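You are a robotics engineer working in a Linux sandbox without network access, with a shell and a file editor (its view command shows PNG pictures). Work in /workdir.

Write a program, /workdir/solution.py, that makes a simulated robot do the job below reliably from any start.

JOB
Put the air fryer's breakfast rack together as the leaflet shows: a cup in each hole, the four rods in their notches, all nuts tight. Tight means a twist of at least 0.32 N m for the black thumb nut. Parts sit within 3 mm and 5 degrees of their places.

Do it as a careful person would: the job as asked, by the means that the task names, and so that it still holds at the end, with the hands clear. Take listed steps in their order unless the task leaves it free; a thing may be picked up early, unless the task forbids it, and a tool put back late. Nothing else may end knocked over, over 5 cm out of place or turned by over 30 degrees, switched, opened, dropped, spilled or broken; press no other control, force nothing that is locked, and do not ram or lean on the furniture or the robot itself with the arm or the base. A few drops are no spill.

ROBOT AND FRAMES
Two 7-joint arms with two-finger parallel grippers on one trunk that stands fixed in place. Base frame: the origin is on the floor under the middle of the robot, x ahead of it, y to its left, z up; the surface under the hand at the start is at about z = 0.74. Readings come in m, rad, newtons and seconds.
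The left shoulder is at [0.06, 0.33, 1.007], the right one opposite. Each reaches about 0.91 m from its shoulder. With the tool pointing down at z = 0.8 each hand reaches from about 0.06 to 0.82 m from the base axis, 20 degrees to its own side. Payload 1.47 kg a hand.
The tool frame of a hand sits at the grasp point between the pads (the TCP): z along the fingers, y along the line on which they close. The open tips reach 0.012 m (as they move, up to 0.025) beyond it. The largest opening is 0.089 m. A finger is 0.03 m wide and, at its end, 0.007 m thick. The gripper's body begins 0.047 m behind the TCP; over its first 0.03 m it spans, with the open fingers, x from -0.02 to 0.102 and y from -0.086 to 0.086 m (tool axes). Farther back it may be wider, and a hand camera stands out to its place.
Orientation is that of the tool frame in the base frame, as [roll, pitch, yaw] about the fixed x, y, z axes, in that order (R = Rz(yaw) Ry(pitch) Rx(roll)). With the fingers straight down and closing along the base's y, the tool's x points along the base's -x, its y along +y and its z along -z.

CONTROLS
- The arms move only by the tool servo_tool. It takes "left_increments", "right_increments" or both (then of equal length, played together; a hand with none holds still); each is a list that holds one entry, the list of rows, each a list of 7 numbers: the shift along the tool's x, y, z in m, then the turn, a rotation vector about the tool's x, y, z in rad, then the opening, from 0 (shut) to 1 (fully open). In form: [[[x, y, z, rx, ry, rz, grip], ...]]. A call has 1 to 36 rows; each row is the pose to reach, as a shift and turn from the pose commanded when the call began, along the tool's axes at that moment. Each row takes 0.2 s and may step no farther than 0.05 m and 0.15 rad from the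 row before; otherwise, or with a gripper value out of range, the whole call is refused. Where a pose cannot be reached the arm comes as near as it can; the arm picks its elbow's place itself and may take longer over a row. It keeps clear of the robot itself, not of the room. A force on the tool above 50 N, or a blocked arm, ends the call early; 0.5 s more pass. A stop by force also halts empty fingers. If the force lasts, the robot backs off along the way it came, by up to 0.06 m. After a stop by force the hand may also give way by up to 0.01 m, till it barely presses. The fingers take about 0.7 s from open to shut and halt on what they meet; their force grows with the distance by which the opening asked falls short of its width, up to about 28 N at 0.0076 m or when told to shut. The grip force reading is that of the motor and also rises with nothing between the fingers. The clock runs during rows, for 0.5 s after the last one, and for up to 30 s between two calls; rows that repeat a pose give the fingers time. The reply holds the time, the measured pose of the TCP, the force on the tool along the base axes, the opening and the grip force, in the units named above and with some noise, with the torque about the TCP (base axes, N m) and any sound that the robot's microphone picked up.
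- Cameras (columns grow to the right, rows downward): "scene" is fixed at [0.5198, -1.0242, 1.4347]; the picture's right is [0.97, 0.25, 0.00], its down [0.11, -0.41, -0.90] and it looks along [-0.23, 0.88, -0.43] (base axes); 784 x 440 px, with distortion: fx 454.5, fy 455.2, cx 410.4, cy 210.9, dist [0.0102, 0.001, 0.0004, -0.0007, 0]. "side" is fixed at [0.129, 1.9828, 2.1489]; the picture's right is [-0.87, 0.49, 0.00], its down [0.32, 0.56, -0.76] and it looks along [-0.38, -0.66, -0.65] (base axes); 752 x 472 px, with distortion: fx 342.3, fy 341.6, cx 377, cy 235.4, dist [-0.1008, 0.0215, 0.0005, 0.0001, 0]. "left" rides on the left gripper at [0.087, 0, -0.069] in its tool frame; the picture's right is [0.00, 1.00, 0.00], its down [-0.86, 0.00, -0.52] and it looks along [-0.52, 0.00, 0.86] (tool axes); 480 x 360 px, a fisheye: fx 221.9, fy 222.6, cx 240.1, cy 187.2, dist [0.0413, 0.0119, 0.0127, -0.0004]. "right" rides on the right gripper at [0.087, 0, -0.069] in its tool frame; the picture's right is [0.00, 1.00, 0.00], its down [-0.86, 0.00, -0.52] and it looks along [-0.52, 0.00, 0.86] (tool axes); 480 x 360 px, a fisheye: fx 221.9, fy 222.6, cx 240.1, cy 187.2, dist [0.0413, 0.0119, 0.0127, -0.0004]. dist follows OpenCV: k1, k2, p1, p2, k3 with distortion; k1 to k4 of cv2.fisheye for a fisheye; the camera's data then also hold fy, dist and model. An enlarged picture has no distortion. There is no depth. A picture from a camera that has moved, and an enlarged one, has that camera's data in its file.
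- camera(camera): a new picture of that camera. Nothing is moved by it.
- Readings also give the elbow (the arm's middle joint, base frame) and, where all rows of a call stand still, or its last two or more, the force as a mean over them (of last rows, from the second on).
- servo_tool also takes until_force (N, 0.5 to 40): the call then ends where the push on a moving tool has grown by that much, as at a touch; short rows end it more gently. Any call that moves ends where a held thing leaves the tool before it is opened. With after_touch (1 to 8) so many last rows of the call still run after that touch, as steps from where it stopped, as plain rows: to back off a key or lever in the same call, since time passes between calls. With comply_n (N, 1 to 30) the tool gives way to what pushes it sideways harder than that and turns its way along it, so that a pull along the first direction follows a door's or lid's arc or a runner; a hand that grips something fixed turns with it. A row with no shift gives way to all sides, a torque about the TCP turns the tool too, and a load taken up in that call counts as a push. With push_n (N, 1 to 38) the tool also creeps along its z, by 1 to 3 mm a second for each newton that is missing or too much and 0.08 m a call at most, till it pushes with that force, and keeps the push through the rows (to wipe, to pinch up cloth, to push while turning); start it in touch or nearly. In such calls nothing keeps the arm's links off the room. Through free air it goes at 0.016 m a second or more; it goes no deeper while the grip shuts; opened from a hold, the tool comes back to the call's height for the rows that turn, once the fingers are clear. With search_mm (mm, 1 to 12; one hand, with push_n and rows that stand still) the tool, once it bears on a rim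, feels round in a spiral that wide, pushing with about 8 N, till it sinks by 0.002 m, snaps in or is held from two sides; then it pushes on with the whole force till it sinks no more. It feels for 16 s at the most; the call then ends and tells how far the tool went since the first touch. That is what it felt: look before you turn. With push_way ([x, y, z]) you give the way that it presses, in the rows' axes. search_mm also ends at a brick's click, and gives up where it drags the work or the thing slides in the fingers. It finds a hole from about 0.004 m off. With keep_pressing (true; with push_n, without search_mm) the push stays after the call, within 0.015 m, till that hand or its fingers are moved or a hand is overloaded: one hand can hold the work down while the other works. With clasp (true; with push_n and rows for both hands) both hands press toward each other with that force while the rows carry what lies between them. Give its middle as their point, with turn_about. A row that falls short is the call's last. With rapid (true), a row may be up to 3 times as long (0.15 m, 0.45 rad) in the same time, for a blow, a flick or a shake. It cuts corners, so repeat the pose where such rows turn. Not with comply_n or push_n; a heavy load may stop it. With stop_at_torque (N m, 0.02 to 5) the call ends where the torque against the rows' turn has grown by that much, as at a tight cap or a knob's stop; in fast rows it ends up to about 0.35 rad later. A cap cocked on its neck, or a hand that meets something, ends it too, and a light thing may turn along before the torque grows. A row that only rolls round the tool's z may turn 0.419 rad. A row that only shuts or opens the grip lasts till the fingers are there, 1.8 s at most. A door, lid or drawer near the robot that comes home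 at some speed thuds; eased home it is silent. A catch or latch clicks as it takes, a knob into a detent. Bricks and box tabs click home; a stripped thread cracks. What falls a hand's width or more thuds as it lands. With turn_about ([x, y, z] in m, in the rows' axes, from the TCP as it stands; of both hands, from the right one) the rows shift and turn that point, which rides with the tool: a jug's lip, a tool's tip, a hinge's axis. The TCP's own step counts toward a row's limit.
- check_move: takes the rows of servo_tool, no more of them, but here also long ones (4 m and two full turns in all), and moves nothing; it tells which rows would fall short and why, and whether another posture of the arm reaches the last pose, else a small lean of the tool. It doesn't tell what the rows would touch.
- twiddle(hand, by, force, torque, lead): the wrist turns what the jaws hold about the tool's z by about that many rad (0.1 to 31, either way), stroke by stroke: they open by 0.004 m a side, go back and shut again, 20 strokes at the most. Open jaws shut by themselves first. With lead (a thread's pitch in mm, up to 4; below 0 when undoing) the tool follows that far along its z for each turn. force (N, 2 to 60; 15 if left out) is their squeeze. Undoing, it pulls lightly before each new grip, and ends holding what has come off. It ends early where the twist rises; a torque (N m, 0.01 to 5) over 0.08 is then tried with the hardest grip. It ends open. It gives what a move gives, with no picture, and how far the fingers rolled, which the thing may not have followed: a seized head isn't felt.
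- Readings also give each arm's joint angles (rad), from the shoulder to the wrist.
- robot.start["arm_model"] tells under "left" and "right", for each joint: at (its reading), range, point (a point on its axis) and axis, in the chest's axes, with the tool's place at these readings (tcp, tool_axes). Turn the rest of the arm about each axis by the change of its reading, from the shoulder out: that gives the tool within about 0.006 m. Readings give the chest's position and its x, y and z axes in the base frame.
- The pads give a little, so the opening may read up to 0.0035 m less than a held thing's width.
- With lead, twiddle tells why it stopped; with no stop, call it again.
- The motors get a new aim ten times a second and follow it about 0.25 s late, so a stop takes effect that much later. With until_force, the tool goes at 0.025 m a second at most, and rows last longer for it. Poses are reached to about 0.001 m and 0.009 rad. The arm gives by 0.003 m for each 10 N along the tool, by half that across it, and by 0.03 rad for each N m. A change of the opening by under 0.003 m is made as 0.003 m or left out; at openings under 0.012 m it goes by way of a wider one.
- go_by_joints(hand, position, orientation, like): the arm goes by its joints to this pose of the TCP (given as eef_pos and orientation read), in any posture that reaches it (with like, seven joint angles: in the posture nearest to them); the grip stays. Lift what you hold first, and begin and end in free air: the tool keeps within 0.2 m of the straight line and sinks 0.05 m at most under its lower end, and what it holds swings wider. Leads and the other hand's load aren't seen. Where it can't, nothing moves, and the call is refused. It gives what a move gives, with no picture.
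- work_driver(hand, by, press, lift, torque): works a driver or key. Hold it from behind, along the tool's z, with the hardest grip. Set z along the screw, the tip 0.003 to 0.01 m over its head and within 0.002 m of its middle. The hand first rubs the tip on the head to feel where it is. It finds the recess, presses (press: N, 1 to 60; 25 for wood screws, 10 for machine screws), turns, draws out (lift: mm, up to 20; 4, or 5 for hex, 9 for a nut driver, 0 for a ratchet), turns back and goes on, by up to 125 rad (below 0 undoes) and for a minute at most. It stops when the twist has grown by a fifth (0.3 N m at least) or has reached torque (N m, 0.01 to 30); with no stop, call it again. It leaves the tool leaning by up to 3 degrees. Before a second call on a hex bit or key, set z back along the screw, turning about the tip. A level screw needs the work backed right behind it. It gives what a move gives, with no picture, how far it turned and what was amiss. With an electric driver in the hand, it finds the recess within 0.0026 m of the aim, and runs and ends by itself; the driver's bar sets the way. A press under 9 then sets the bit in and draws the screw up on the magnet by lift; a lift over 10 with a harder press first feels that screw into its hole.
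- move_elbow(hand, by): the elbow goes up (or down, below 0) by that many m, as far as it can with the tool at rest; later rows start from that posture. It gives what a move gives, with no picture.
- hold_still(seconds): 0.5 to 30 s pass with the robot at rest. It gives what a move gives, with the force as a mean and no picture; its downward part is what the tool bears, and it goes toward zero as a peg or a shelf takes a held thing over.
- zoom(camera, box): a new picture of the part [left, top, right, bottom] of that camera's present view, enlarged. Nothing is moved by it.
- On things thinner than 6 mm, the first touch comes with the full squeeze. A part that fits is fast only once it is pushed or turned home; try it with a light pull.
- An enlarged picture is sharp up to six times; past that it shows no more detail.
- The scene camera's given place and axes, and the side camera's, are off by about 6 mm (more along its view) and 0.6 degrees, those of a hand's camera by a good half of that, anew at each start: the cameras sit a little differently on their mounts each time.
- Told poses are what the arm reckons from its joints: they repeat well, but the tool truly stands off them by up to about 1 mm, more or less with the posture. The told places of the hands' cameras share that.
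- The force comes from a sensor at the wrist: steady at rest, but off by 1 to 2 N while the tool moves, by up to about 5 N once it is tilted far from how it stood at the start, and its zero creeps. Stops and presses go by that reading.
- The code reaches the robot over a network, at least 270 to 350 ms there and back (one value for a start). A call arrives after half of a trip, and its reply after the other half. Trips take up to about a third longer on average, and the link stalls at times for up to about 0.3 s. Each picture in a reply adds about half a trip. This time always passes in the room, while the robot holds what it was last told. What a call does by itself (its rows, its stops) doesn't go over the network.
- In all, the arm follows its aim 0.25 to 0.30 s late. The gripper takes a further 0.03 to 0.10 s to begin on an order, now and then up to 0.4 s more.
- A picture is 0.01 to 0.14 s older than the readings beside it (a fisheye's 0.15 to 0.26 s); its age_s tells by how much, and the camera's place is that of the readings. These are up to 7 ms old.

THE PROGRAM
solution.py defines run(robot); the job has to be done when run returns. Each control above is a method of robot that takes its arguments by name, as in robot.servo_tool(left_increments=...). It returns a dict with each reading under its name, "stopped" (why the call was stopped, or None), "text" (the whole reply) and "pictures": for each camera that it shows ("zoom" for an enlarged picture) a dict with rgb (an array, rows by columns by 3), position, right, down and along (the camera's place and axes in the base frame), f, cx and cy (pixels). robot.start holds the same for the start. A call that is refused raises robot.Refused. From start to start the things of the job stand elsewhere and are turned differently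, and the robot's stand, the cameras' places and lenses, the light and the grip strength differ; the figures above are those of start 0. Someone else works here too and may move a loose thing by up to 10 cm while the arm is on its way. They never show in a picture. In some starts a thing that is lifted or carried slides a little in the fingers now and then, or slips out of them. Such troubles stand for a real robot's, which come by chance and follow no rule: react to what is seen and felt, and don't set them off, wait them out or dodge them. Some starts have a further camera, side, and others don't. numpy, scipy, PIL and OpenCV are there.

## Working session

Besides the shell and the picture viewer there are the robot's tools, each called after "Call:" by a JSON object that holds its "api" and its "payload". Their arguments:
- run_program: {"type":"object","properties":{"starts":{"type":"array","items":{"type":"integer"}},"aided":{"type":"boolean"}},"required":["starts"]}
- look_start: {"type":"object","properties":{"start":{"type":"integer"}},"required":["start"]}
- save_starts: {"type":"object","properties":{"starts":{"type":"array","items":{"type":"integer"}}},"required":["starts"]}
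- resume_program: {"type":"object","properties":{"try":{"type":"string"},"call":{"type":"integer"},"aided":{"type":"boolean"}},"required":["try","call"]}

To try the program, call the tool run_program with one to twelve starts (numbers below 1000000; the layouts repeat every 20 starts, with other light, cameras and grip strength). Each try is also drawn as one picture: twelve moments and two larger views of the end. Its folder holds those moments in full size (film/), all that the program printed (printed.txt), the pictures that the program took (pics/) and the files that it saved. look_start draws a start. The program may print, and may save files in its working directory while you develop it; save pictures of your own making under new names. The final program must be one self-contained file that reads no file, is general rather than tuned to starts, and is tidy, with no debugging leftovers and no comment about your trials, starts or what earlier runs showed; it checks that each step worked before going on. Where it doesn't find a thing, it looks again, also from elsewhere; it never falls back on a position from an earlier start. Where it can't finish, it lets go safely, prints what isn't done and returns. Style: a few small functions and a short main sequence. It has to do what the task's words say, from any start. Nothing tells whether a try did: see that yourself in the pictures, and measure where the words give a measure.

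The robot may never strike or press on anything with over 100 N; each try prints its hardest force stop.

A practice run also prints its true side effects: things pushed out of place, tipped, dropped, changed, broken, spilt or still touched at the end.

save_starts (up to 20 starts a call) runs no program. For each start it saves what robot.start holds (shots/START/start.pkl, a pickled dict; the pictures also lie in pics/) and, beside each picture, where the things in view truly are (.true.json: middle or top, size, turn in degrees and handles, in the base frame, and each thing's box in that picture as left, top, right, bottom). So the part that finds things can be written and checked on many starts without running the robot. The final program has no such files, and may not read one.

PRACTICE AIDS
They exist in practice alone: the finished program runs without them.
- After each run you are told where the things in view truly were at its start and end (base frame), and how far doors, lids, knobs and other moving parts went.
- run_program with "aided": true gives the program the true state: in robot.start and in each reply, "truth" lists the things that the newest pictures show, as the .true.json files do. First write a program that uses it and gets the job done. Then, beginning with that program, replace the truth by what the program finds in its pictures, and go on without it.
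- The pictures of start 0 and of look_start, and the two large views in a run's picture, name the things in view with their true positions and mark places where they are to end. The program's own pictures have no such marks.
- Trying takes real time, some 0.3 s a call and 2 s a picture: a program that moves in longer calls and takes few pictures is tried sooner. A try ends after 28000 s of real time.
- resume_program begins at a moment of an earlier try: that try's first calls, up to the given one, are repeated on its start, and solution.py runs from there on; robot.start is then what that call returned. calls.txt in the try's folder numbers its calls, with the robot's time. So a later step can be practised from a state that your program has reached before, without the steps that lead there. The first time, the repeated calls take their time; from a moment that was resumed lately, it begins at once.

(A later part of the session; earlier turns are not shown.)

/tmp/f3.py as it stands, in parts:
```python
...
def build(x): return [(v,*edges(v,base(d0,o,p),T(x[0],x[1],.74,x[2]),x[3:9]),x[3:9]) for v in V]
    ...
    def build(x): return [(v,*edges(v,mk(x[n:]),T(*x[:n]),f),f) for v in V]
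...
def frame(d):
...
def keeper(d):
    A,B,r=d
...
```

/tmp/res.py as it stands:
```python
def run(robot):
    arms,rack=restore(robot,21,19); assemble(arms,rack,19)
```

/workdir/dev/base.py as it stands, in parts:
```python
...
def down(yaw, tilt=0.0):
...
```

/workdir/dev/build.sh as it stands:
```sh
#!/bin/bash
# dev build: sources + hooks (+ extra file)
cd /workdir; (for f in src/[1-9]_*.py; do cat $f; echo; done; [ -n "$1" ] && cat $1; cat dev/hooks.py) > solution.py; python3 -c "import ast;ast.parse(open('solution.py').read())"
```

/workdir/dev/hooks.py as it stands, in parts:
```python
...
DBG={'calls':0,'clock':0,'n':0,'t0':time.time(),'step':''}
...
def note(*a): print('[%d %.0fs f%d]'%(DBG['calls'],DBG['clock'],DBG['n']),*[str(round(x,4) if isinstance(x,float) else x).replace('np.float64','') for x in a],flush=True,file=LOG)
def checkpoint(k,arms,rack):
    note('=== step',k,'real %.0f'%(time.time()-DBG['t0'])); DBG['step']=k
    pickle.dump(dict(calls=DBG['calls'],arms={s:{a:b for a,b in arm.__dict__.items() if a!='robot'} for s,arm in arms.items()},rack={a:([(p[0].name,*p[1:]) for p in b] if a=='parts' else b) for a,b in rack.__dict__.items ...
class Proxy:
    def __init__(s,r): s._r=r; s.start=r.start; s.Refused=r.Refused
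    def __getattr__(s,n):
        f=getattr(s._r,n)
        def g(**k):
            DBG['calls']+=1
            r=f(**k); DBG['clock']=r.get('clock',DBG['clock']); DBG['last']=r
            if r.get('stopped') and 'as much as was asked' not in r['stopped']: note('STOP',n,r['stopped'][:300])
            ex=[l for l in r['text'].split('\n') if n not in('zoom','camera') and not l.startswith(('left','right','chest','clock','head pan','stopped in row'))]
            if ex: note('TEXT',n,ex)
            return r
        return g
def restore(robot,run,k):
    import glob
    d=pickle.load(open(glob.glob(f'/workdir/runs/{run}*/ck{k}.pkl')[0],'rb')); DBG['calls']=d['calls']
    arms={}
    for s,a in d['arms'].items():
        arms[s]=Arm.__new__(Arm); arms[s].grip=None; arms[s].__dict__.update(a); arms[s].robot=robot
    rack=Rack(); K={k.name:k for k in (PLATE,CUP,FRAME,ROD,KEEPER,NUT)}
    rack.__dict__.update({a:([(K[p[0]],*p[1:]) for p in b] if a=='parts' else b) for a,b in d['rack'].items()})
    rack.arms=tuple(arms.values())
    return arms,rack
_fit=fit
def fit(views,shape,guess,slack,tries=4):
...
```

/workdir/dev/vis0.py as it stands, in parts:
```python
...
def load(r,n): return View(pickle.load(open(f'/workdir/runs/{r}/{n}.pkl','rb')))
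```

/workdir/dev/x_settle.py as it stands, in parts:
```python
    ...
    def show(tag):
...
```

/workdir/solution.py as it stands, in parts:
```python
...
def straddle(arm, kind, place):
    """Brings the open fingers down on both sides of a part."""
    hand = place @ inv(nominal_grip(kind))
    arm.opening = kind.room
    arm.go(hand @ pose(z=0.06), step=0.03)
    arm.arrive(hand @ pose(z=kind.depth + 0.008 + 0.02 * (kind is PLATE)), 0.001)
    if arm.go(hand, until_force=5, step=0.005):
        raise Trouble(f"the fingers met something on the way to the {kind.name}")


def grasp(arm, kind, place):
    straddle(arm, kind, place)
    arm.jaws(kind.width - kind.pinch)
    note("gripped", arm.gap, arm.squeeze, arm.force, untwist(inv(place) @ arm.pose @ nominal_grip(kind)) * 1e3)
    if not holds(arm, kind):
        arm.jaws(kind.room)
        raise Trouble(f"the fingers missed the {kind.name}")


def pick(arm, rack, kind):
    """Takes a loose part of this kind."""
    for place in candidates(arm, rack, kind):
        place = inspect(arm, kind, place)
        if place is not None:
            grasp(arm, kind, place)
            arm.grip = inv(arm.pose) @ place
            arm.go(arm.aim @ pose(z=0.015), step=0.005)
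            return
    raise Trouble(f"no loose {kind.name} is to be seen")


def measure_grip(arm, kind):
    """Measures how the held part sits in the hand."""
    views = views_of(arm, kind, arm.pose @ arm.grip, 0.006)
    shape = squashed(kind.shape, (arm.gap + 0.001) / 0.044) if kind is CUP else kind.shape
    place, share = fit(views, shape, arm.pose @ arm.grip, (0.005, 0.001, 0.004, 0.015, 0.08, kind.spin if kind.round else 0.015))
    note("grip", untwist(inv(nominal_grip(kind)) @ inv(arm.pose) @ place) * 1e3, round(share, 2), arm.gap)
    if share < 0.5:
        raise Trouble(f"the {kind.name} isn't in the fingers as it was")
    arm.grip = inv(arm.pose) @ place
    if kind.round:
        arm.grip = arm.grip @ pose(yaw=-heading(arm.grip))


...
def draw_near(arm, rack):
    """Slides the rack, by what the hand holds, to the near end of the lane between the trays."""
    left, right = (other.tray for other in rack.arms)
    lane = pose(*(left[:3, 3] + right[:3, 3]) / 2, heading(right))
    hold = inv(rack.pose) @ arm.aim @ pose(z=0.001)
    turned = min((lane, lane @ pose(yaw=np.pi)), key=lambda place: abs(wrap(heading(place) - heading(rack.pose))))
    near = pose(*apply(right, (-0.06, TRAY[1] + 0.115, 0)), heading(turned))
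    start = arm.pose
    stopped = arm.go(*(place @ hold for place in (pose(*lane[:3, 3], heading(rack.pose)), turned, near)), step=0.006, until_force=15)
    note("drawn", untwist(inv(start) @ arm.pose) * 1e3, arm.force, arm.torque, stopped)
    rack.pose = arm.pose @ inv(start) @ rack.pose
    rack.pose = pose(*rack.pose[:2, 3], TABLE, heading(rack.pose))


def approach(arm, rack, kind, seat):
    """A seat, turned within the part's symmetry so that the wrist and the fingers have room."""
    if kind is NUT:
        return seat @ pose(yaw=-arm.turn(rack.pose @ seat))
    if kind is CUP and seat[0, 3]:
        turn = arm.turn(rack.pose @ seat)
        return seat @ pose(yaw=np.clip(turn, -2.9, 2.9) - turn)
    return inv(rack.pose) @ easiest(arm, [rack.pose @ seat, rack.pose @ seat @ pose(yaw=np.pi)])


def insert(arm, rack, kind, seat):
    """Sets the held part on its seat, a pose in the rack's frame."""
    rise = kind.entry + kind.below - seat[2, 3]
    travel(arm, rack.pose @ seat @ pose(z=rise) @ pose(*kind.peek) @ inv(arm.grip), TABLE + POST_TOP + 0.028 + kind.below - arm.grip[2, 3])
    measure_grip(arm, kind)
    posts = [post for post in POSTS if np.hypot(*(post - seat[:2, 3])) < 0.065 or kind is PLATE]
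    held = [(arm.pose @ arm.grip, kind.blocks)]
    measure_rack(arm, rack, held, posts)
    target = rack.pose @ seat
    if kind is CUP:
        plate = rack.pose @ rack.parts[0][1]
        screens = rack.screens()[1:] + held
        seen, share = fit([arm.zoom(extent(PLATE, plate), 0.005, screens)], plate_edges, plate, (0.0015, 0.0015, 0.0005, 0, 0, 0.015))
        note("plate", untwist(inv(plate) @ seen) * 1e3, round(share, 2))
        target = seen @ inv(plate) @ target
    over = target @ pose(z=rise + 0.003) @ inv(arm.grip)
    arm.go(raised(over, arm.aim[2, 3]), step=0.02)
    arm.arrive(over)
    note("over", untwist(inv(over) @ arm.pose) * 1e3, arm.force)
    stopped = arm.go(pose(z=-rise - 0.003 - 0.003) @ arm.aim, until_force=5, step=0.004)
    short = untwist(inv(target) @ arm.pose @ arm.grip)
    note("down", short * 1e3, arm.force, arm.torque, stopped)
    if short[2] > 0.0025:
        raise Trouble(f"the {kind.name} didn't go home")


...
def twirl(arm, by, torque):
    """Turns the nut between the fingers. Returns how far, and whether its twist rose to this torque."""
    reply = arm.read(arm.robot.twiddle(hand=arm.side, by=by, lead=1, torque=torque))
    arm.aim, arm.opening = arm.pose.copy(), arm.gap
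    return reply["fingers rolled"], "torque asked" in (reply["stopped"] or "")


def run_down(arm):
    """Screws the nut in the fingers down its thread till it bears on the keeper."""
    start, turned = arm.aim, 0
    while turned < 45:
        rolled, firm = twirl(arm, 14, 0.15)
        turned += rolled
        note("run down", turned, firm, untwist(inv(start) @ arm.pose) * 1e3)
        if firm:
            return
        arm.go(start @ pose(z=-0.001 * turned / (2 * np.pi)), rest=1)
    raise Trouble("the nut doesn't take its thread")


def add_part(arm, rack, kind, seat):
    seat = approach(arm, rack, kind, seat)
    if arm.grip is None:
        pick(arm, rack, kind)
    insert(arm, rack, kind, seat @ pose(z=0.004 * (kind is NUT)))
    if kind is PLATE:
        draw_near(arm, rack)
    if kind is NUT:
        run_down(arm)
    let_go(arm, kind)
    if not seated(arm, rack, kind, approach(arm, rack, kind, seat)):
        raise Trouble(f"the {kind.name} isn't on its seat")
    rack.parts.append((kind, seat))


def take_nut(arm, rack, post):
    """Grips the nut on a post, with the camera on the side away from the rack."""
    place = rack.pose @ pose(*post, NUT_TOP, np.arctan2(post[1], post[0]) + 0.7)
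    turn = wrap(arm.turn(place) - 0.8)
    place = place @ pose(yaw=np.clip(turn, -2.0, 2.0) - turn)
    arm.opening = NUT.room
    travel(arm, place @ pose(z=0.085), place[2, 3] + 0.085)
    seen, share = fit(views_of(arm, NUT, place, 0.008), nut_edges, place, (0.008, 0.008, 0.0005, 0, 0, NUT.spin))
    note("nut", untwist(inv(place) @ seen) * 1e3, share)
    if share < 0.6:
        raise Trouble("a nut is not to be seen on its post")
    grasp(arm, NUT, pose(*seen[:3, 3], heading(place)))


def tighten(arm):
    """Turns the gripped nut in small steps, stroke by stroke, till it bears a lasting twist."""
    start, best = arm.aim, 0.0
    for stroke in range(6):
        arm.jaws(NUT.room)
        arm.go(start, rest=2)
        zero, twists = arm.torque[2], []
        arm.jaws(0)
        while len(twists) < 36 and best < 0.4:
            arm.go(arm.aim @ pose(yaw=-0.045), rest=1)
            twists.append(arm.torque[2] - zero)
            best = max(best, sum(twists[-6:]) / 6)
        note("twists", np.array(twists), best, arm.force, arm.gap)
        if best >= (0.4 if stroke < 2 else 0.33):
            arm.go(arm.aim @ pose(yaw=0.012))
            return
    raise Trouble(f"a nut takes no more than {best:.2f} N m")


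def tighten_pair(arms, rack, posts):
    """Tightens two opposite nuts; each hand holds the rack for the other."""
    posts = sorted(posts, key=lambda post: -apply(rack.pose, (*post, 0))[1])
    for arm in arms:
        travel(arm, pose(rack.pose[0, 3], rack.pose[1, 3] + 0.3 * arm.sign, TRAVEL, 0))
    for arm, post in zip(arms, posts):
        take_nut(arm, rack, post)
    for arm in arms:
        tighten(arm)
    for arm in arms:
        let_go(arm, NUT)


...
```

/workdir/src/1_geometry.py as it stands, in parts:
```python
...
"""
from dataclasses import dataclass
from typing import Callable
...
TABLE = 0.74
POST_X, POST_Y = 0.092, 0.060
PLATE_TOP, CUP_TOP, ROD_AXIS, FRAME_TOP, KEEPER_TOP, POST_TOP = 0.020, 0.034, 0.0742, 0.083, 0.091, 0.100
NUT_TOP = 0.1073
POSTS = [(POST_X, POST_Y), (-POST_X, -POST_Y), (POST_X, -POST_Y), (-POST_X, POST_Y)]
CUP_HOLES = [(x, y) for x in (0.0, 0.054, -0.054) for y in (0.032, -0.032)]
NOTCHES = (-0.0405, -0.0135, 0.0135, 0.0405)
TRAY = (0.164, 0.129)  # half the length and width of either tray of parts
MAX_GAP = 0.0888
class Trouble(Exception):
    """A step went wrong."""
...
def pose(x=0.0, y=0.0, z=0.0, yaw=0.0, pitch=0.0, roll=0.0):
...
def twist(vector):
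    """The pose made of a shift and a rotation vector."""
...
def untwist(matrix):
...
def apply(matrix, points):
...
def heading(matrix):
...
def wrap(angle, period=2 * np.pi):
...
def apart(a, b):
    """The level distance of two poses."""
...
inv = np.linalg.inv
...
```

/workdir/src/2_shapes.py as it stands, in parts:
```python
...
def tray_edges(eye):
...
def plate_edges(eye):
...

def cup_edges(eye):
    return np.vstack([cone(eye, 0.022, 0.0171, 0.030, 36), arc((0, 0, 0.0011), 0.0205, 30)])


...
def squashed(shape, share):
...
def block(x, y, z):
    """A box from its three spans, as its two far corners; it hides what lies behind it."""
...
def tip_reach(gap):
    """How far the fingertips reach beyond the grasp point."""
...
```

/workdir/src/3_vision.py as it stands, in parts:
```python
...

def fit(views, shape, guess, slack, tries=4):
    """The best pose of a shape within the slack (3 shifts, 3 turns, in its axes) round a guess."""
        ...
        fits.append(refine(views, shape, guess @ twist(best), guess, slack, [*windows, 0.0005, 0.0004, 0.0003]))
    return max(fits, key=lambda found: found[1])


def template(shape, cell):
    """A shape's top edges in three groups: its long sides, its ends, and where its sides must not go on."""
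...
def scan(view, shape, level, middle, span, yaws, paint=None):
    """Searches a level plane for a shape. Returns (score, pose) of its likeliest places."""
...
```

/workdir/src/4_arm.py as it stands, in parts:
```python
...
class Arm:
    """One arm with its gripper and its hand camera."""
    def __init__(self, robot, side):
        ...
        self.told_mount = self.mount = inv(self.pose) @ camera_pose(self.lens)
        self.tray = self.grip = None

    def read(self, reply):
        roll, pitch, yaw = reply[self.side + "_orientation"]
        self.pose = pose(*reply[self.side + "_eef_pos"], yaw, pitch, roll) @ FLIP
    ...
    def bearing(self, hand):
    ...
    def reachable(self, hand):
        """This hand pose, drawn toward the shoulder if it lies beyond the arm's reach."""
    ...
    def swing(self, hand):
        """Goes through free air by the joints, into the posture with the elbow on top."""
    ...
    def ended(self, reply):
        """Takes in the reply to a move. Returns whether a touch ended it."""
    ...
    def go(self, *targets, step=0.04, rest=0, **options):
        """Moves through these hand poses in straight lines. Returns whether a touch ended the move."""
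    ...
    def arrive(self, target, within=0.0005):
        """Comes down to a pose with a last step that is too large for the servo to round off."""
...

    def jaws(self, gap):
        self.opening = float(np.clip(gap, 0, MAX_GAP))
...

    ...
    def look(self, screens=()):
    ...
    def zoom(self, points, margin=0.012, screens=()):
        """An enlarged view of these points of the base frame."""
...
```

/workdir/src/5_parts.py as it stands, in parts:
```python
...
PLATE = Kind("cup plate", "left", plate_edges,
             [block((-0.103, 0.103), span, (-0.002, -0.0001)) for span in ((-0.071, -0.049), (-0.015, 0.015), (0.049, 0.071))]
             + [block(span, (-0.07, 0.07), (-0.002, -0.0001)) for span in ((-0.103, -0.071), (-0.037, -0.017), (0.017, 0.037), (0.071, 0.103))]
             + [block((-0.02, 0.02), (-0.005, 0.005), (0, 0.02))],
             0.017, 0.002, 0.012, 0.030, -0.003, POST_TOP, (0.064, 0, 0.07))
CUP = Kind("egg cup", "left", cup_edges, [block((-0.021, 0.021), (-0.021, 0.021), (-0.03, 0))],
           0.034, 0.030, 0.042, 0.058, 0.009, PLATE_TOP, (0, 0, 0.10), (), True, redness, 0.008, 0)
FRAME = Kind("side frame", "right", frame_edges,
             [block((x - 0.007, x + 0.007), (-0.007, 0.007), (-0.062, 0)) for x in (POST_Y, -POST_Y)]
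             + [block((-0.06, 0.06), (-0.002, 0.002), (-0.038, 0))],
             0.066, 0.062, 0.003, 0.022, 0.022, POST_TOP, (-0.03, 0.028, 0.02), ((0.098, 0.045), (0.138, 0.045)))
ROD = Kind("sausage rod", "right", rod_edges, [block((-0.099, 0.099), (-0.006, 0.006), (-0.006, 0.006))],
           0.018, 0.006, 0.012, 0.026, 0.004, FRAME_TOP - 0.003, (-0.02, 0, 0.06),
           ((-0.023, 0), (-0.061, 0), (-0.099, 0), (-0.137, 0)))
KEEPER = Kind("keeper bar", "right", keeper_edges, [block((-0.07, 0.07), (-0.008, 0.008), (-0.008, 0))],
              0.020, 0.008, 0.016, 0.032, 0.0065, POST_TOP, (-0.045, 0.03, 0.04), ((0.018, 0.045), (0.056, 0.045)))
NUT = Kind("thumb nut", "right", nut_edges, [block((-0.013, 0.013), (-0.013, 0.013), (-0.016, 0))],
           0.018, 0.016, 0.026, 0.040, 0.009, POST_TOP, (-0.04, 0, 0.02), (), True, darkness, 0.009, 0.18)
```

View /tmp/a.png

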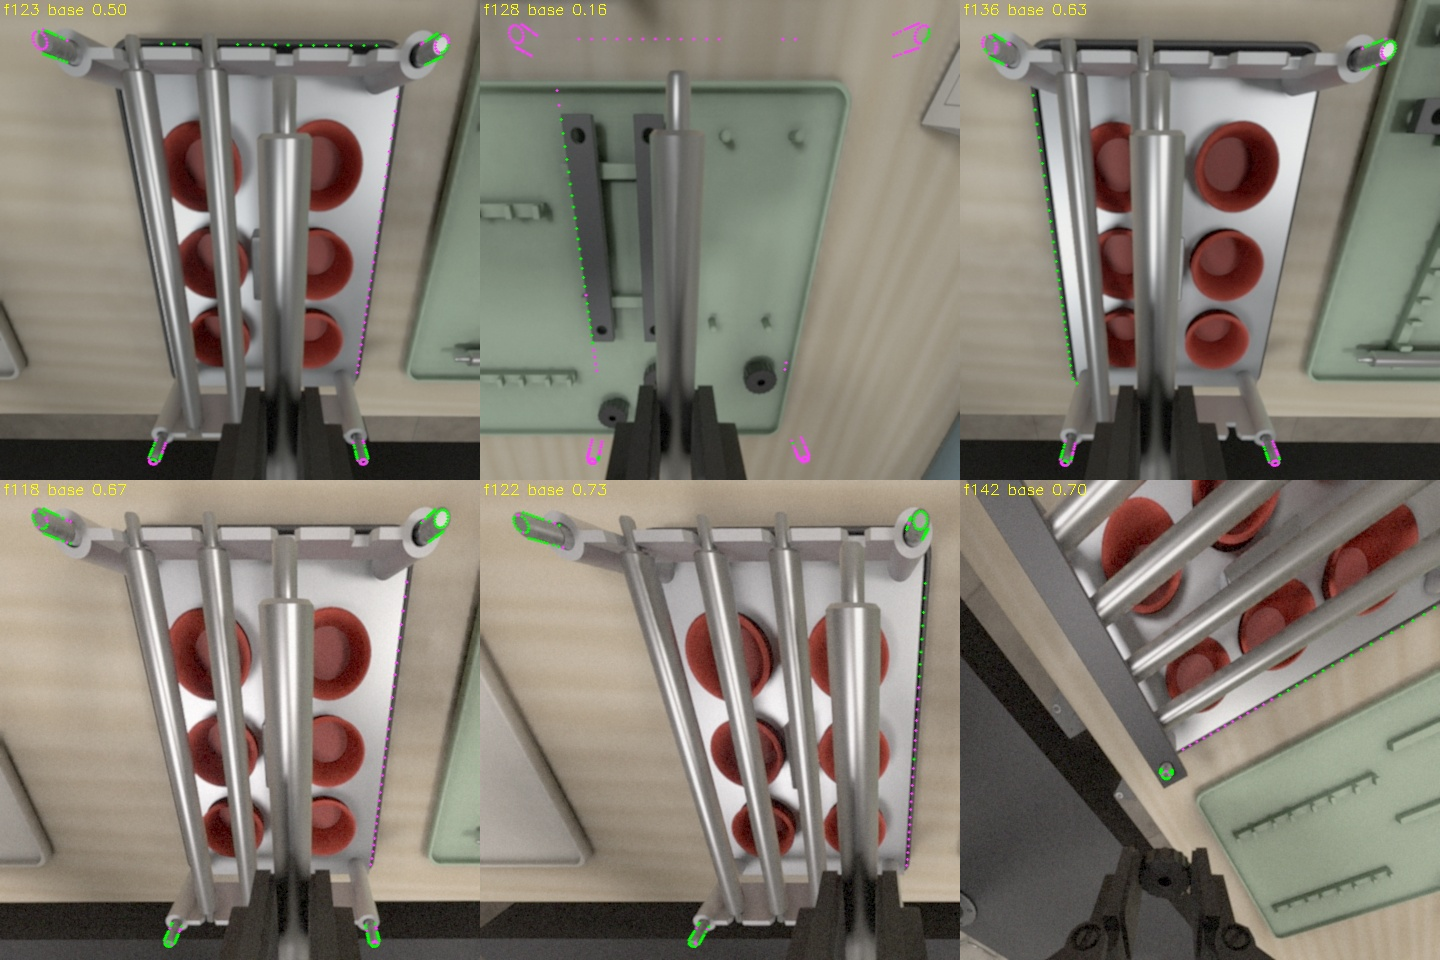

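```bash
cd /workdir && cp -r src src_v1 && python3 - <<'E'
import re
def sub(f,a,b,n=1):
    s=open(f).read(); assert a in s,(f,a); open(f,'w').write(s.replace(a,b,n))
sub('src/2_shapes.py','''def cup_edges(eye):''','''def plated_edges(eye):
    return plate_edges(eye) + (0, 0, PLATE_TOP, 0, 0, 0, 0)


def cup_edges(eye):''')
sub('src/3_vision.py','''def fit(views, shape, guess, slack, tries=4):''','''def best_of(fits):
    return max(fits, key=lambda found: found[1], default=(None, 0.0))


def fit(views, shape, guess, slack, tries=4):''')
sub('src/3_vision.py','''    return max(fits, key=lambda found: found[1])


def template''','''    return best_of(fits)


def track(views, shape, guess, slack):
    """Fits a shape near where it should be and, if that matches poorly, in a wider range too."""
    near = fit(views, shape, guess, slack)
    return near if near[1] > 0.72 else best_of([near, fit(views, shape, guess, 3 * np.array(slack))])


def template''')
sub('src/4_arm.py','''        self.tray = self.grip = None
''','''        self.tray = None
        self.source = None  # where the part now being fitted was taken from
        self.grip = None    # that part's pose in the hand, while it is held
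        self.lost = None    # where the hand was when a part slipped out
        self.bumps = []     # where the fingers have met something
''')
sub('src/4_arm.py','''            self.grip = None
        if stopped and "as much as was asked" not in stopped:
            raise Trouble(stopped)
''','''            self.grip, self.lost = None, self.pose
        if stopped and not any(words in stopped for words in ("as much as was asked", "it sank")):
            raise Trouble(stopped)
''')
sub('src/4_arm.py','''    def jaws(self, gap):''','''    def feel_in(self):
        """Feels round on what has stopped the held part, till that sinks on."""
        self.go(rest=3, push_n=4, search_mm=2)
        self.aim = self.pose.copy()

    def jaws(self, gap):''')
sub('src/5_parts.py','''             [block((-0.103, 0.103), span, (-0.002, -0.0001)) for span in ((-0.071, -0.049), (-0.015, 0.015), (0.049, 0.071))]
             + [block(span, (-0.07, 0.07), (-0.002, -0.0001)) for span in ((-0.103, -0.071), (-0.037, -0.017), (0.017, 0.037), (0.071, 0.103))]
''','''             [block((-0.104, 0.104), (y - half, y + half), (-0.002, -0.0001))
              for y, half in ((-0.061, 0.012), (0, 0.015), (0.061, 0.012))]
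             + [block((x - half, x + half), (-0.07, 0.07), (-0.002, -0.0001))
                for x, half in ((-0.0875, 0.0165), (-0.027, 0.01), (0.027, 0.01), (0.0875, 0.0165))]
''')
E
cat > src/6_find.py <<'E'
# ---------------------------------------------------------------- finding things

TRAVEL = TABLE + 0.21  # a hand at this height carries any part clear of everything on the table
YAWS = np.radians(np.arange(0, 180, 2))
AROUND = np.array([(0, 0), (0.07, 0.08), (-0.07, -0.08)])  # from where else to look


def raised(hand, height=TRAVEL):
    hand = hand.copy()
    hand[2, 3] = max(hand[2, 3], height)
    return hand


def on_table(place):
    return pose(*place[:2, 3], TABLE, heading(place))


def easiest(arm, places):
    return min(places, key=lambda place: abs(arm.turn(place)))


def travel(arm, target, height=TRAVEL):
    """Goes up, across and down."""
    target = arm.reachable(target)
    if arm.aim[2, 3] < height - 0.002:
        arm.go(arm.reachable(raised(arm.aim, height)))
    arm.swing(arm.reachable(raised(target, height)))
    arm.go(target, rest=1)


def park(arm):
    travel(arm, pose(0.36, 0.48 * arm.sign, 1.02))


def survey(arm, middle, height=0.98):
    """A wide view of the table round a point."""
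    travel(arm, easiest(arm, [pose(*middle, height, yaw) @ pose(0.01) for yaw in (np.pi / 2, -np.pi / 2)]))
    return arm.look()


class Rack:
    """The base, where it was last seen, the parts on it and the arms that build it."""

    def __init__(self, arms):
        self.arms, self.pose, self.parts = arms, None, []

    def other(self, arm):
        return self.arms[arm is self.arms[0]]

    def screens(self):
        return [(self.pose @ place, kind.blocks) for kind, place in self.parts]

    def corners(self):
        return apply(self.pose, [(1.16 * x, 1.23 * y, 0.012) for x, y in POSTS] + [(x, y, POST_TOP) for x, y in POSTS])

    def post(self, x, y):
        return apply(self.pose, [(x, y, POST_TOP), (x, y, 0.085 if len(self.parts) > 7 else 0.02)])


def find_tray(arm, rack):
    """Finds the tray of parts on this arm's side of the rack."""
    for middle in (0.46, rack.pose[1, 3] + 0.28 * arm.sign) + AROUND:
        view = survey(arm, middle, 1.06)
        hits = scan(view, tray_edges, 0.008, middle, 0.16, np.radians(np.arange(-30, 30, 1.5)))[:3]
        place, share = best_of(fit([view], tray_edges, hit, (0.006, 0.006, 0.004, 0, 0, 0.03), 2) for _, hit in hits)
        note("tray", place[:3, 3] * 1e3, np.degrees(heading(place)), share)
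        if share > 0.7:
            arm.tray = on_table(place)
            return
    raise Trouble(f"the {arm.side} tray is not to be seen")


def find_rack(arm, rack):
    """Finds the rack by its rim, or by the plate once that is on."""
    shape, level, enough = (plated_edges, PLATE_TOP, 0.5) if rack.parts else (rim_edges, 0.0123, 0.7)
    last = pose(0.48, 0.08) if rack.pose is None else rack.pose
    for middle in last[:2, 3] + AROUND:
        view, fits = survey(arm, middle, 1.04), []
        for _, hit in scan(view, shape, level, middle, 0.2, YAWS)[:3]:
            hit = pose(*hit[:2, 3], TABLE, heading(last) + wrap(heading(hit) - heading(last), np.pi))
            view.screens[1:] = [(hit @ place, kind.blocks) for kind, place in rack.parts[1:]]
            fits.append(fit([view], shape, hit, (0.006, 0.006, 0.015, 0, 0, 0.04), 2))
        place, share = best_of(fits)
        note("rack found", [((p[:3, 3] * 1e3).round(), round(np.degrees(heading(p)), 1), round(q, 2)) for p, q in fits])
        if share > enough:
            rack.pose = on_table(place)
            return
    raise Trouble("the rack is not to be seen")


def calibrate(arm, rack):
    """Finds how the hand camera truly sits, from views of the bare base from several sides."""
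    views = []
    for turn, aside in ((0, 0.06), (0, -0.06), (1.9, 0), (-1.9, 0)):
        travel(arm, pose(*rack.pose[:2, 3], TRAVEL, arm.bearing(rack.pose) + turn) @ pose(-0.005, aside))
        views.append(arm.zoom(rack.corners(), 0.02))
    marks = np.array([(x, y, z) for x, y in POSTS for z in (0.01, POST_TOP)])

    def gaps(unknown):
        base = apply(rack.pose @ pose(*unknown[6:8], 0, unknown[8]), marks)
        return np.ravel([apply(view.camera @ twist(unknown[:6]) @ inv(view.camera) @ place, marks) - base
                         for view, (place, _) in zip(views, fits)])

    guesses = [fit([view], rim_edges, rack.pose, (0.016, 0.016, 0.016, 0.01, 0.01, 0.04))[0] for view in views]
    for slack in ((0.003, 0.003, 0.004, 0.02, 0.02, 0.01), (0.001, 0.001, 0.001, 0.006, 0.006, 0.004)):
        fits = [fit([view], base_edges, guess, slack) for view, guess in zip(views, guesses)]
        answer = least_squares(gaps, np.zeros(9), loss="soft_l1", f_scale=0.0003)
        rack.pose = rack.pose @ pose(*answer.x[6:8], 0, answer.x[8])
        arm.mount = arm.mount @ twist(answer.x[:6])
        for view in views:
            view.camera = view.camera @ twist(answer.x[:6])
        guesses = [rack.pose] * len(views)
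    note("calibrated", arm.side, untwist(inv(arm.told_mount) @ arm.mount) * 1e3, "rms", np.std(answer.fun) * 1e3, np.array([f[1] for f in fits]), rack.pose[:2, 3] * 1e3, np.degrees(heading(rack.pose)))
    if min(share for _, share in fits) < 0.55 or np.std(answer.fun) > 0.0005:
        arm.mount = arm.told_mount
        raise Trouble("the views of the base don't agree")


def get_bearings(arm, rack):
    """Lets an arm find the base, the true place of its camera and its tray."""
    park(rack.other(arm))
    find_rack(arm, rack)
    calibrate(arm, rack)
    find_tray(arm, rack)


def search(arm, rack, kind, middle):
    """The likely places of loose parts of a kind round a point, the best first."""
    view, shape = survey(arm, middle), nut_outline if kind is NUT else kind.shape
    found = []
    for score, place in scan(view, shape, kind.level, middle, 0.24, [0] if kind.round else YAWS, kind.paint)[:8]:
        if (abs(apply(inv(rack.pose), place[:3, 3])[:2]) > (0.11, 0.08)).any():
            place, share = fit([view], shape, place, (0.004, 0.003, 0.004, 0, 0, 0 if kind.round else 0.03), 2)
            found.append((score * share, place))
    found.sort(key=lambda hit: -hit[0])
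    note(kind.name, "candidates", [(np.round(p[:2, 3], 3).tolist(), round(float(a), 2)) for a, p in found[:5]])
    return [place for score, place in found if score > 0.5 * found[0][0]]


def facing(arm, kind, place, others):
    """The part's pose, turned within its symmetry to suit the wrist and to keep the fingers off other things."""
    if not kind.round:
        return easiest(arm, [place, place @ pose(yaw=np.pi)])
    things = [other[:3, 3] for other in others if apart(other, place) > 0.01]
    spots = np.array([*things, *arm.bumps, *apply(arm.tray, tray_edges(None)[:, :3])])
    radii = np.where(np.arange(len(spots)) < len(things), kind.width / 2, 0)

    def cost(option):
        beyond = np.maximum(abs(apply(inv(option), spots)[:, :2]) - (0, kind.room / 2 + 0.006), (0, -1))
        room = np.linalg.norm(np.maximum(abs(beyond) - (0.015, 0.007), 0), axis=1) - radii
        return abs(arm.turn(option)) * 0.002 + np.maximum(0.008 - room, 0).sum()

    return min((pose(*place[:3, 3], arm.bearing(place) + turn) for turn in np.arange(-1.6, 1.7, 0.2)), key=cost)


def candidates(arm, rack, kind):
    """Places at which to look for a loose part: the tray's holders, then what searches show."""
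    taken = sum(other is kind for other, _ in rack.parts)
    for x, y in kind.holders[taken:] + kind.holders[:taken]:
        yield facing(arm, kind, arm.tray @ pose(x, y, kind.level, np.pi / 2), [])
    for middle in arm.tray[:2, 3] - (0, 0.1 * (kind is NUT)) + AROUND:
        places = search(arm, rack, kind, middle)
        for place in places:
            yield facing(arm, kind, place, places)


def extent(kind, place):
    corners = np.array(kind.blocks).reshape(-1, 3)
    low, high = corners.min(axis=0), corners.max(axis=0)
    return apply(place, [(x, y, z) for x in (low[0], high[0]) for y in (low[1], high[1]) for z in (low[2], high[2])])


def views_of(arm, kind, place, margin, screens=()):
    """Enlarged views of a part: one of each half where it is long."""
    corners = extent(kind, place)
    if kind.round:
        return [arm.zoom(corners, margin, screens)]
    middles = (corners[:4] + corners[4:]) / 2
    return [arm.zoom(np.vstack([half, middles]), margin, screens) for half in (corners[:4], corners[4:])]


def inspect(arm, kind, place):
    """Measures a loose part from close by."""
    travel(arm, place @ pose(-0.02, 0, 0.035 + max(0.065, 0.11 - kind.level)), TABLE + 0.15)
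    views = views_of(arm, kind, place, 0.008)
    seen, share = fit(views, kind.shape, place, (0.005, 0.004, 0.004, 0, 0, kind.spin))
    place = pose(*seen[:3, 3], heading(place)) if kind.round else seen
    note(kind.name, "seen at", place[:3, 3] * 1e3, np.degrees(heading(place)).round(1), round(share, 2))
    return place if share > 0.7 else None
E
cat > src/7_steps.py <<'E'
# ---------------------------------------------------------------- picking and placing

def nominal_grip(kind):
    return pose(z=kind.depth - tip_reach(kind.width))


def grasp(arm, kind, place):
    """Brings the open fingers down on both sides of a part and shuts them on it."""
    hand = place @ inv(nominal_grip(kind))
    arm.opening = kind.room
    arm.go(hand @ pose(z=0.06), step=0.03)
    arm.arrive(hand @ pose(z=kind.depth + 0.008 + 0.02 * (kind is PLATE)), 0.001)
    if arm.go(hand, until_force=5, step=0.005):
        arm.bumps += [apply(hand, (0, side * (kind.room / 2 + 0.006), 0)) for side in (1, -1)]
        note("met", untwist(inv(hand) @ arm.pose) * 1e3, arm.force, arm.torque)
        raise Trouble(f"the fingers met something on the way to the {kind.name}")
    arm.jaws(kind.width - kind.pinch)
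    note("gripped", arm.gap, arm.squeeze, arm.force, untwist(inv(place) @ arm.pose @ nominal_grip(kind)) * 1e3)
    if kind is not CUP and not max(kind.width - 0.005, 0.0005) < arm.gap < kind.width + 0.003:
        raise Trouble(f"the fingers missed the {kind.name}")


def pick(arm, rack, kind):
    """Takes a loose part of this kind."""
    for place in candidates(arm, rack, kind):
        place = inspect(arm, kind, place)
        if place is not None:
            grasp(arm, kind, place)
            arm.source, arm.grip, arm.bumps = place, inv(arm.pose) @ place, []
            arm.go(arm.aim @ pose(z=0.015), step=0.005)
            return
    raise Trouble(f"no loose {kind.name} is to be seen")


def let_go(arm, kind):
    arm.grip = None
    arm.jaws(kind.width + 0.005)
    arm.go(arm.aim @ pose(z=0.04), step=0.015)


def put_back(arm, kind):
    """Sets the held part down where it was taken from."""
    hand, arm.source = arm.source @ inv(arm.grip), None
    travel(arm, hand @ pose(z=0.04))
    arm.arrive(hand @ pose(z=0.025))
    arm.go(arm.aim @ pose(z=-0.028), until_force=5, step=0.004)
    let_go(arm, kind)


def measure_grip(arm, kind):
    """Measures how the held part sits in the hand."""
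    views = views_of(arm, kind, arm.pose @ arm.grip, 0.006)
    shape = squashed(kind.shape, (arm.gap + 0.001) / 0.044) if kind is CUP else kind.shape
    slack = (0.005, 0.001, 0.004, 0.015, 0.08, kind.spin if kind.round else 0.015)
    place, share = track(views, shape, arm.pose @ arm.grip, slack)
    note("grip", untwist(inv(nominal_grip(kind)) @ inv(arm.pose) @ place) * 1e3, round(share, 2), arm.gap)
    if share < 0.5:
        put_back(arm, kind)
        raise Trouble(f"the {kind.name} wasn't in the fingers as it should be")
    arm.grip = inv(arm.pose) @ place
    if kind.round:
        arm.grip = arm.grip @ pose(yaw=-heading(arm.grip))


def measure_rack(arm, rack, held, posts):
    """Measures the rack's place past the held part. Where it has gone, the other arm looks for it."""
    screens = rack.screens() + held
    views = [arm.zoom(rack.corners(), 0.012, screens)] + [arm.zoom(rack.post(*post), 0.008, screens) for post in posts]
    place, share = track(views, base_edges, rack.pose, (0.003, 0.003, 0.0006, 0, 0, 0.02))
    note("rack", untwist(inv(rack.pose) @ place) * 1e3, round(share, 2))
    if share < 0.5:
        park(arm)
        find_rack(rack.other(arm), rack)
        park(rack.other(arm))
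        raise Trouble("the rack wasn't where it had been")
    rack.pose = on_table(place)


def draw_near(arm, rack):
    """Slides the rack, by what the hand holds, to the near end of the lane between the trays."""
    left, right = (other.tray for other in rack.arms)
    lane = (left[:3, 3] + right[:3, 3]) / 2
    near = apply(right, (-0.06, TRAY[1] + 0.115, 0))
    along = heading(rack.pose) + wrap(heading(right) - heading(rack.pose), np.pi)
    hold = inv(rack.pose) @ arm.aim @ pose(z=0.001)
    way = pose(*lane, heading(rack.pose)), pose(*lane, along), pose(*near, along)
    arm.go(*(place @ hold for place in way), step=0.006, until_force=15)
    note("drawn", untwist(inv(near_ := way[-1] @ hold) @ arm.pose) * 1e3, arm.force, arm.torque)
    rack.pose = on_table(arm.pose @ inv(hold))


def approach(arm, rack, kind, seat):
    """A seat, turned within the part's symmetry so that the wrist and the fingers have room."""
    if kind is NUT:
        return seat @ pose(yaw=-arm.turn(rack.pose @ seat))
    if kind is CUP and seat[0, 3]:
        turn = arm.turn(rack.pose @ seat)
        return seat @ pose(yaw=np.clip(turn, -2.9, 2.9) - turn)
    return inv(rack.pose) @ easiest(arm, [rack.pose @ seat, rack.pose @ seat @ pose(yaw=np.pi)])


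def take_aim(arm, rack, kind, seat):
    """The seat's pose in the base frame, measured past the held part."""
    held = [(arm.pose @ arm.grip, kind.blocks)]
    measure_rack(arm, rack, held, [post for post in POSTS if np.hypot(*(post - seat[:2, 3])) < 0.065 or kind is PLATE])
    if kind is not CUP:
        return rack.pose @ seat
    plate = rack.pose @ rack.parts[0][1]
    view = arm.zoom(extent(PLATE, plate), 0.005, rack.screens()[1:] + held)
    seen, share = fit([view], plate_edges, plate, (0.0015, 0.0015, 0.0005, 0, 0, 0.015))
    note("plate", untwist(inv(plate) @ seen) * 1e3, round(share, 2))
    return seen @ inv(plate) @ rack.pose @ seat


def insert(arm, rack, kind, seat):
    """Sets the held part on its seat, a pose in the rack's frame."""
    rise = kind.entry + kind.below - seat[2, 3]
    clear = TABLE + POST_TOP + 0.028 + kind.below - arm.grip[2, 3]
    travel(arm, rack.pose @ seat @ pose(z=rise) @ pose(*kind.peek) @ inv(arm.grip), clear)
    measure_grip(arm, kind)
    home = take_aim(arm, rack, kind, seat) @ inv(arm.grip)
    over = pose(z=rise + 0.003) @ home
    arm.go(raised(over, arm.aim[2, 3]), step=0.02)
    arm.arrive(over)
    note("over", untwist(inv(over) @ arm.pose) * 1e3, arm.force)
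    arm.go(pose(z=-rise - 0.006) @ arm.aim, until_force=5, step=0.004)
    note("down", untwist(inv(home) @ arm.pose) * 1e3, arm.force, arm.torque)
    if arm.pose[2, 3] - home[2, 3] > 0.0025 and kind.entry == POST_TOP:
        arm.feel_in()
        note("felt", untwist(inv(home) @ arm.pose) * 1e3, arm.force, arm.torque)
    if arm.pose[2, 3] - home[2, 3] > 0.0025:
        raise Trouble(f"the {kind.name} didn't go home")
    arm.grip = None


def seated(arm, rack, kind, seat):
    """Whether a part of this kind is seen on this seat, from one side or another."""
    place = rack.pose @ seat
    arm.go(raised(arm.aim, place[2, 3] + 0.06))
    arm.opening = MAX_GAP
    for aside in (0, 0.03):
        travel(arm, place @ pose(-0.02, aside, 0.1), place[2, 3] + 0.1)
        views = views_of(arm, kind, place, 0.008, rack.screens())
        seen, share = fit(views, kind.shape, place, (0.003, 0.003, 0.002, 0.01, 0.01, kind.spin))
        note(kind.name, "seated", untwist(inv(place) @ seen) * 1e3, round(share, 2))
        if share > 0.6 and np.linalg.norm(seen[:3, 3] - place[:3, 3]) < 0.006:
            return True
    return False


def add_part(arm, rack, kind, seat):
    """Brings a part onto its seat, going on from where an earlier attempt ended."""
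    if arm.source is None:
        pick(arm, rack, kind)
    if arm.grip is not None:
        insert(arm, rack, kind, approach(arm, rack, kind, seat) @ pose(z=0.004 * (kind is NUT)))
        if kind is PLATE:
            draw_near(arm, rack)
        if kind is NUT:
            run_down(arm)
        let_go(arm, kind)
    done = seated(arm, rack, kind, approach(arm, rack, kind, seat))
    arm.source = None
    if not done:
        raise Trouble(f"the {kind.name} isn't on its seat")
    rack.parts.append((kind, seat))


# ---------------------------------------------------------------- nuts

def run_down(arm):
    """Screws the nut in the fingers down its thread till it bears on the keeper."""
    start, turned = arm.aim, 0
    while turned < 45:
        reply = arm.read(arm.robot.twiddle(hand=arm.side, by=14, lead=1, torque=0.15))
        arm.aim, arm.opening = arm.pose.copy(), arm.gap
        turned += reply["fingers rolled"]
        note("run down", turned, untwist(inv(start) @ arm.pose) * 1e3)
        if "torque asked" in (reply["stopped"] or ""):
            return
        arm.go(start @ pose(z=-0.001 * turned / (2 * np.pi)), rest=1)
    raise Trouble("the nut doesn't take its thread")


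def take_nut(arm, rack, post):
    """Grips the nut on a post, with the camera on the side away from the rack."""
    place = rack.pose @ pose(*post, NUT_TOP, np.arctan2(post[1], post[0]) + 0.7)
    turn = wrap(arm.turn(place) - 0.8)
    place = place @ pose(yaw=np.clip(turn, -2.0, 2.0) - turn)
    arm.opening = NUT.room
    travel(arm, place @ pose(z=0.085), place[2, 3] + 0.085)
    seen, share = track(views_of(arm, NUT, place, 0.008), nut_edges, place, (0.008, 0.008, 0.0005, 0, 0, NUT.spin))
    note("nut", untwist(inv(place) @ seen) * 1e3, share)
    if share < 0.6:
        raise Trouble("a nut is not to be seen on its post")
    grasp(arm, NUT, pose(*seen[:3, 3], heading(place)))


def tighten(arm):
    """Turns the gripped nut in small steps, stroke by stroke, till it bears a lasting twist."""
    start, best = arm.aim, 0.0
    for stroke in range(8):
        arm.jaws(NUT.room)
        arm.go(start, rest=2)
        zero, twists = arm.torque[2], []
        arm.jaws(0)
        while len(twists) < 36 and best < 0.4:
            arm.go(arm.aim @ pose(yaw=-0.045), rest=1)
            twists.append(arm.torque[2] - zero)
            best = max(best, sum(twists[-6:]) / 6)
        note("twists", np.array(twists), best, arm.force, arm.gap)
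        if best >= (0.4 if stroke < 2 else 0.34):
            arm.go(arm.aim @ pose(yaw=0.012))
            return
        if best < 0.06:
            run_down(arm)
    raise Trouble(f"a nut takes no more than {best:.2f} N m")


def tighten_pair(rack, posts):
    """Tightens two opposite nuts; each hand holds the rack for the other."""
    posts = sorted(posts, key=lambda post: -apply(rack.pose, (*post, 0))[1])
    for arm in rack.arms:
        travel(arm, pose(rack.pose[0, 3], rack.pose[1, 3] + 0.3 * arm.sign, TRAVEL, 0))
    for arm, post in zip(rack.arms, posts):
        take_nut(arm, rack, post)
    for arm in rack.arms:
        tighten(arm)
    for arm in rack.arms:
        let_go(arm, NUT)


# ---------------------------------------------------------------- the job

LEAFLET = [(PLATE, pose(z=PLATE_TOP))]
LEAFLET += [(CUP, pose(x, y, CUP_TOP, np.pi * (x > 0) if x else np.pi / 2)) for x, y in CUP_HOLES]
LEAFLET += [(FRAME, pose(x, 0, FRAME_TOP, np.pi / 2)) for x in (POST_X, -POST_X)]
LEAFLET += [(ROD, pose(0, y, ROD_AXIS)) for y in NOTCHES]
LEAFLET += [(KEEPER, pose(x, 0, KEEPER_TOP, np.pi / 2)) for x in (POST_X, -POST_X)]
LEAFLET += [(NUT, pose(x, y, NUT_TOP)) for x, y in POSTS]


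def back_off(arm):
    """Lifts a hand clear. It first lets go of anything but a part that it carries."""
    if arm.grip is None and arm.opening < arm.gap - 0.001:
        arm.jaws(arm.gap + 0.008)
    if arm.aim[2, 3] < TRAVEL - 0.002:
        arm.go(arm.aim @ pose(z=0.02), step=0.005)
        arm.go(arm.reachable(raised(arm.aim)), step=0.02)


def persist(rack, step, *details, attempts=8):
    """Does a step. After a trouble it lifts the hands and tries again."""
    for attempt in range(1, attempts + 1):
        try:
            if attempt > 1:
                for arm in rack.arms:
                    back_off(arm)
            return step(*details)
        except (Trouble, rack.arms[0].robot.Refused) as trouble:
            note("TROUBLE", trouble); snap(rack, trouble)
            print(f"Attempt {attempt}: {trouble}")
    raise Trouble("it has failed too often")


def assemble(rack):
    left, right = rack.arms
    for kind, seat in LEAFLET[len(rack.parts):]:
        checkpoint(len(rack.parts), rack)
        arm = left if kind.side == "left" else right
        if rack.parts and rack.parts[-1][0].side != kind.side:
            persist(rack, park, rack.other(arm))
        persist(rack, add_part, arm, rack, kind, seat)
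    checkpoint(19, rack)
    for posts in (POSTS[:2], POSTS[2:]):
        persist(rack, tighten_pair, rack, posts, attempts=3)


def withdraw(arm, rack):
    """Puts back what a hand still carries and takes it out of the way."""
    back_off(arm)
    if arm.grip is not None:
        put_back(arm, LEAFLET[len(rack.parts)][0])
    park(arm)


def run(robot):
    rack = Rack((Arm(robot, "left"), Arm(robot, "right")))
    try:
        for arm in reversed(rack.arms):
            persist(rack, get_bearings, arm, rack, attempts=3)
        assemble(rack)
    except Trouble:
        missing = [kind.name for kind, _ in LEAFLET[len(rack.parts):]]
        print("Not done:", ", ".join([*missing, "tightening the nuts"]))
    for arm in rack.arms:
        with suppress(Trouble):
            persist(rack, withdraw, arm, rack, attempts=3)
E
sed -i 's/^from dataclasses import dataclass/from contextlib import suppress\nfrom dataclasses import dataclass/' src/1_geometry.py
python3 - <<'E'
s=open('/workdir/dev/hooks.py').read()
a=s.index('def checkpoint'); b=s.index('class Proxy')
s=s[:a]+'''def checkpoint(k,rack):
    note('=== step',k,'real %.0f'%(time.time()-DBG['t0'])); DBG['step']=k
    pickle.dump(dict(calls=DBG['calls'],arms=[{a:b for a,b in arm.__dict__.items() if a!='robot'} for arm in rack.arms],pose=rack.pose,parts=[(p[0].name,p[1]) for p in rack.parts]),open(f'ck{k}.pkl','wb'))
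def snap(rack,trouble):
    print('step',DBG['step'],'call',DBG['calls'],end=' ')
    k=DBG['step']; checkpoint('t%d'%DBG['calls'],rack); DBG['step']=k
'''+s[b:]
a=s.index('def restore'); b=s.index('_fit=fit')
s=s[:a]+'''def restore(robot,run,k):
    import glob
    d=pickle.load(open(glob.glob(f'/workdir/runs/{run}/ck{k}.pkl')[0],'rb')); DBG['calls']=d['calls']
    arms=[]
    for a in d['arms']:
        arm=Arm.__new__(Arm); arm.__dict__.update(a); arm.robot=robot; arms.append(arm)
    rack=Rack(tuple(arms)); K={k.name:k for k in (PLATE,CUP,FRAME,ROD,KEEPER,NUT)}
    rack.pose=d['pose']; rack.parts=[(K[a],b) for a,b in d['parts']]
    return rack
'''+s[b:]
open('/workdir/dev/hooks.py','w').write(s)
E
cat > dev/res.sh <<'E'
#!/bin/bash
# res.sh RUNDIR STEP [extra]: build for a resume; prints the call number
cd /workdir; (echo "def run(robot):"; echo "    rack=restore(robot,'$1','$2')"; echo "    for arm in rack.arms: back_off(arm)"; echo "    assemble(rack)"; [ -n "$3" ] && cat $3) > /tmp/res.py; dev/build.sh /tmp/res.py
python3 -c "
import pickle,glob
f=glob.glob('/workdir/runs/$1/ck$2.pkl')[0]; print(f.split('/')[3],pickle.load(open(f,'rb'))['calls'])"
E
dev/build.sh; df -h /workdir | tail -1; du -sh runs; du -sh runs/026_start5
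```

```text
/dev/vda        252G  2.6G   79G   4% /
1.1G	runs
89M	runs/026_start5
```

```bash
cd /workdir && python3 - <<'E'
def sub(f,a,b,n=1):
    s=open(f).read(); assert a in s,(f,a); open(f,'w').write(s.replace(a,b,n))
sub('src/6_find.py','''        beyond = np.maximum(abs(apply(inv(option), spots)[:, :2]) - (0, kind.room / 2 + 0.006), (0, -1))
        room = np.linalg.norm(np.maximum(abs(beyond) - (0.015, 0.007), 0), axis=1) - radii
''','''        from_finger = abs(abs(apply(inv(option), spots)[:, :2]) - (0, kind.room / 2 + 0.006))
        room = np.linalg.norm(np.maximum(from_finger - (0.015, 0.007), 0), axis=1) - radii
''')
E
dev/build.sh; python3 -m pyflakes solution.py 2>&1 | head
```

```text
python3.13: No module named pyflakes
```

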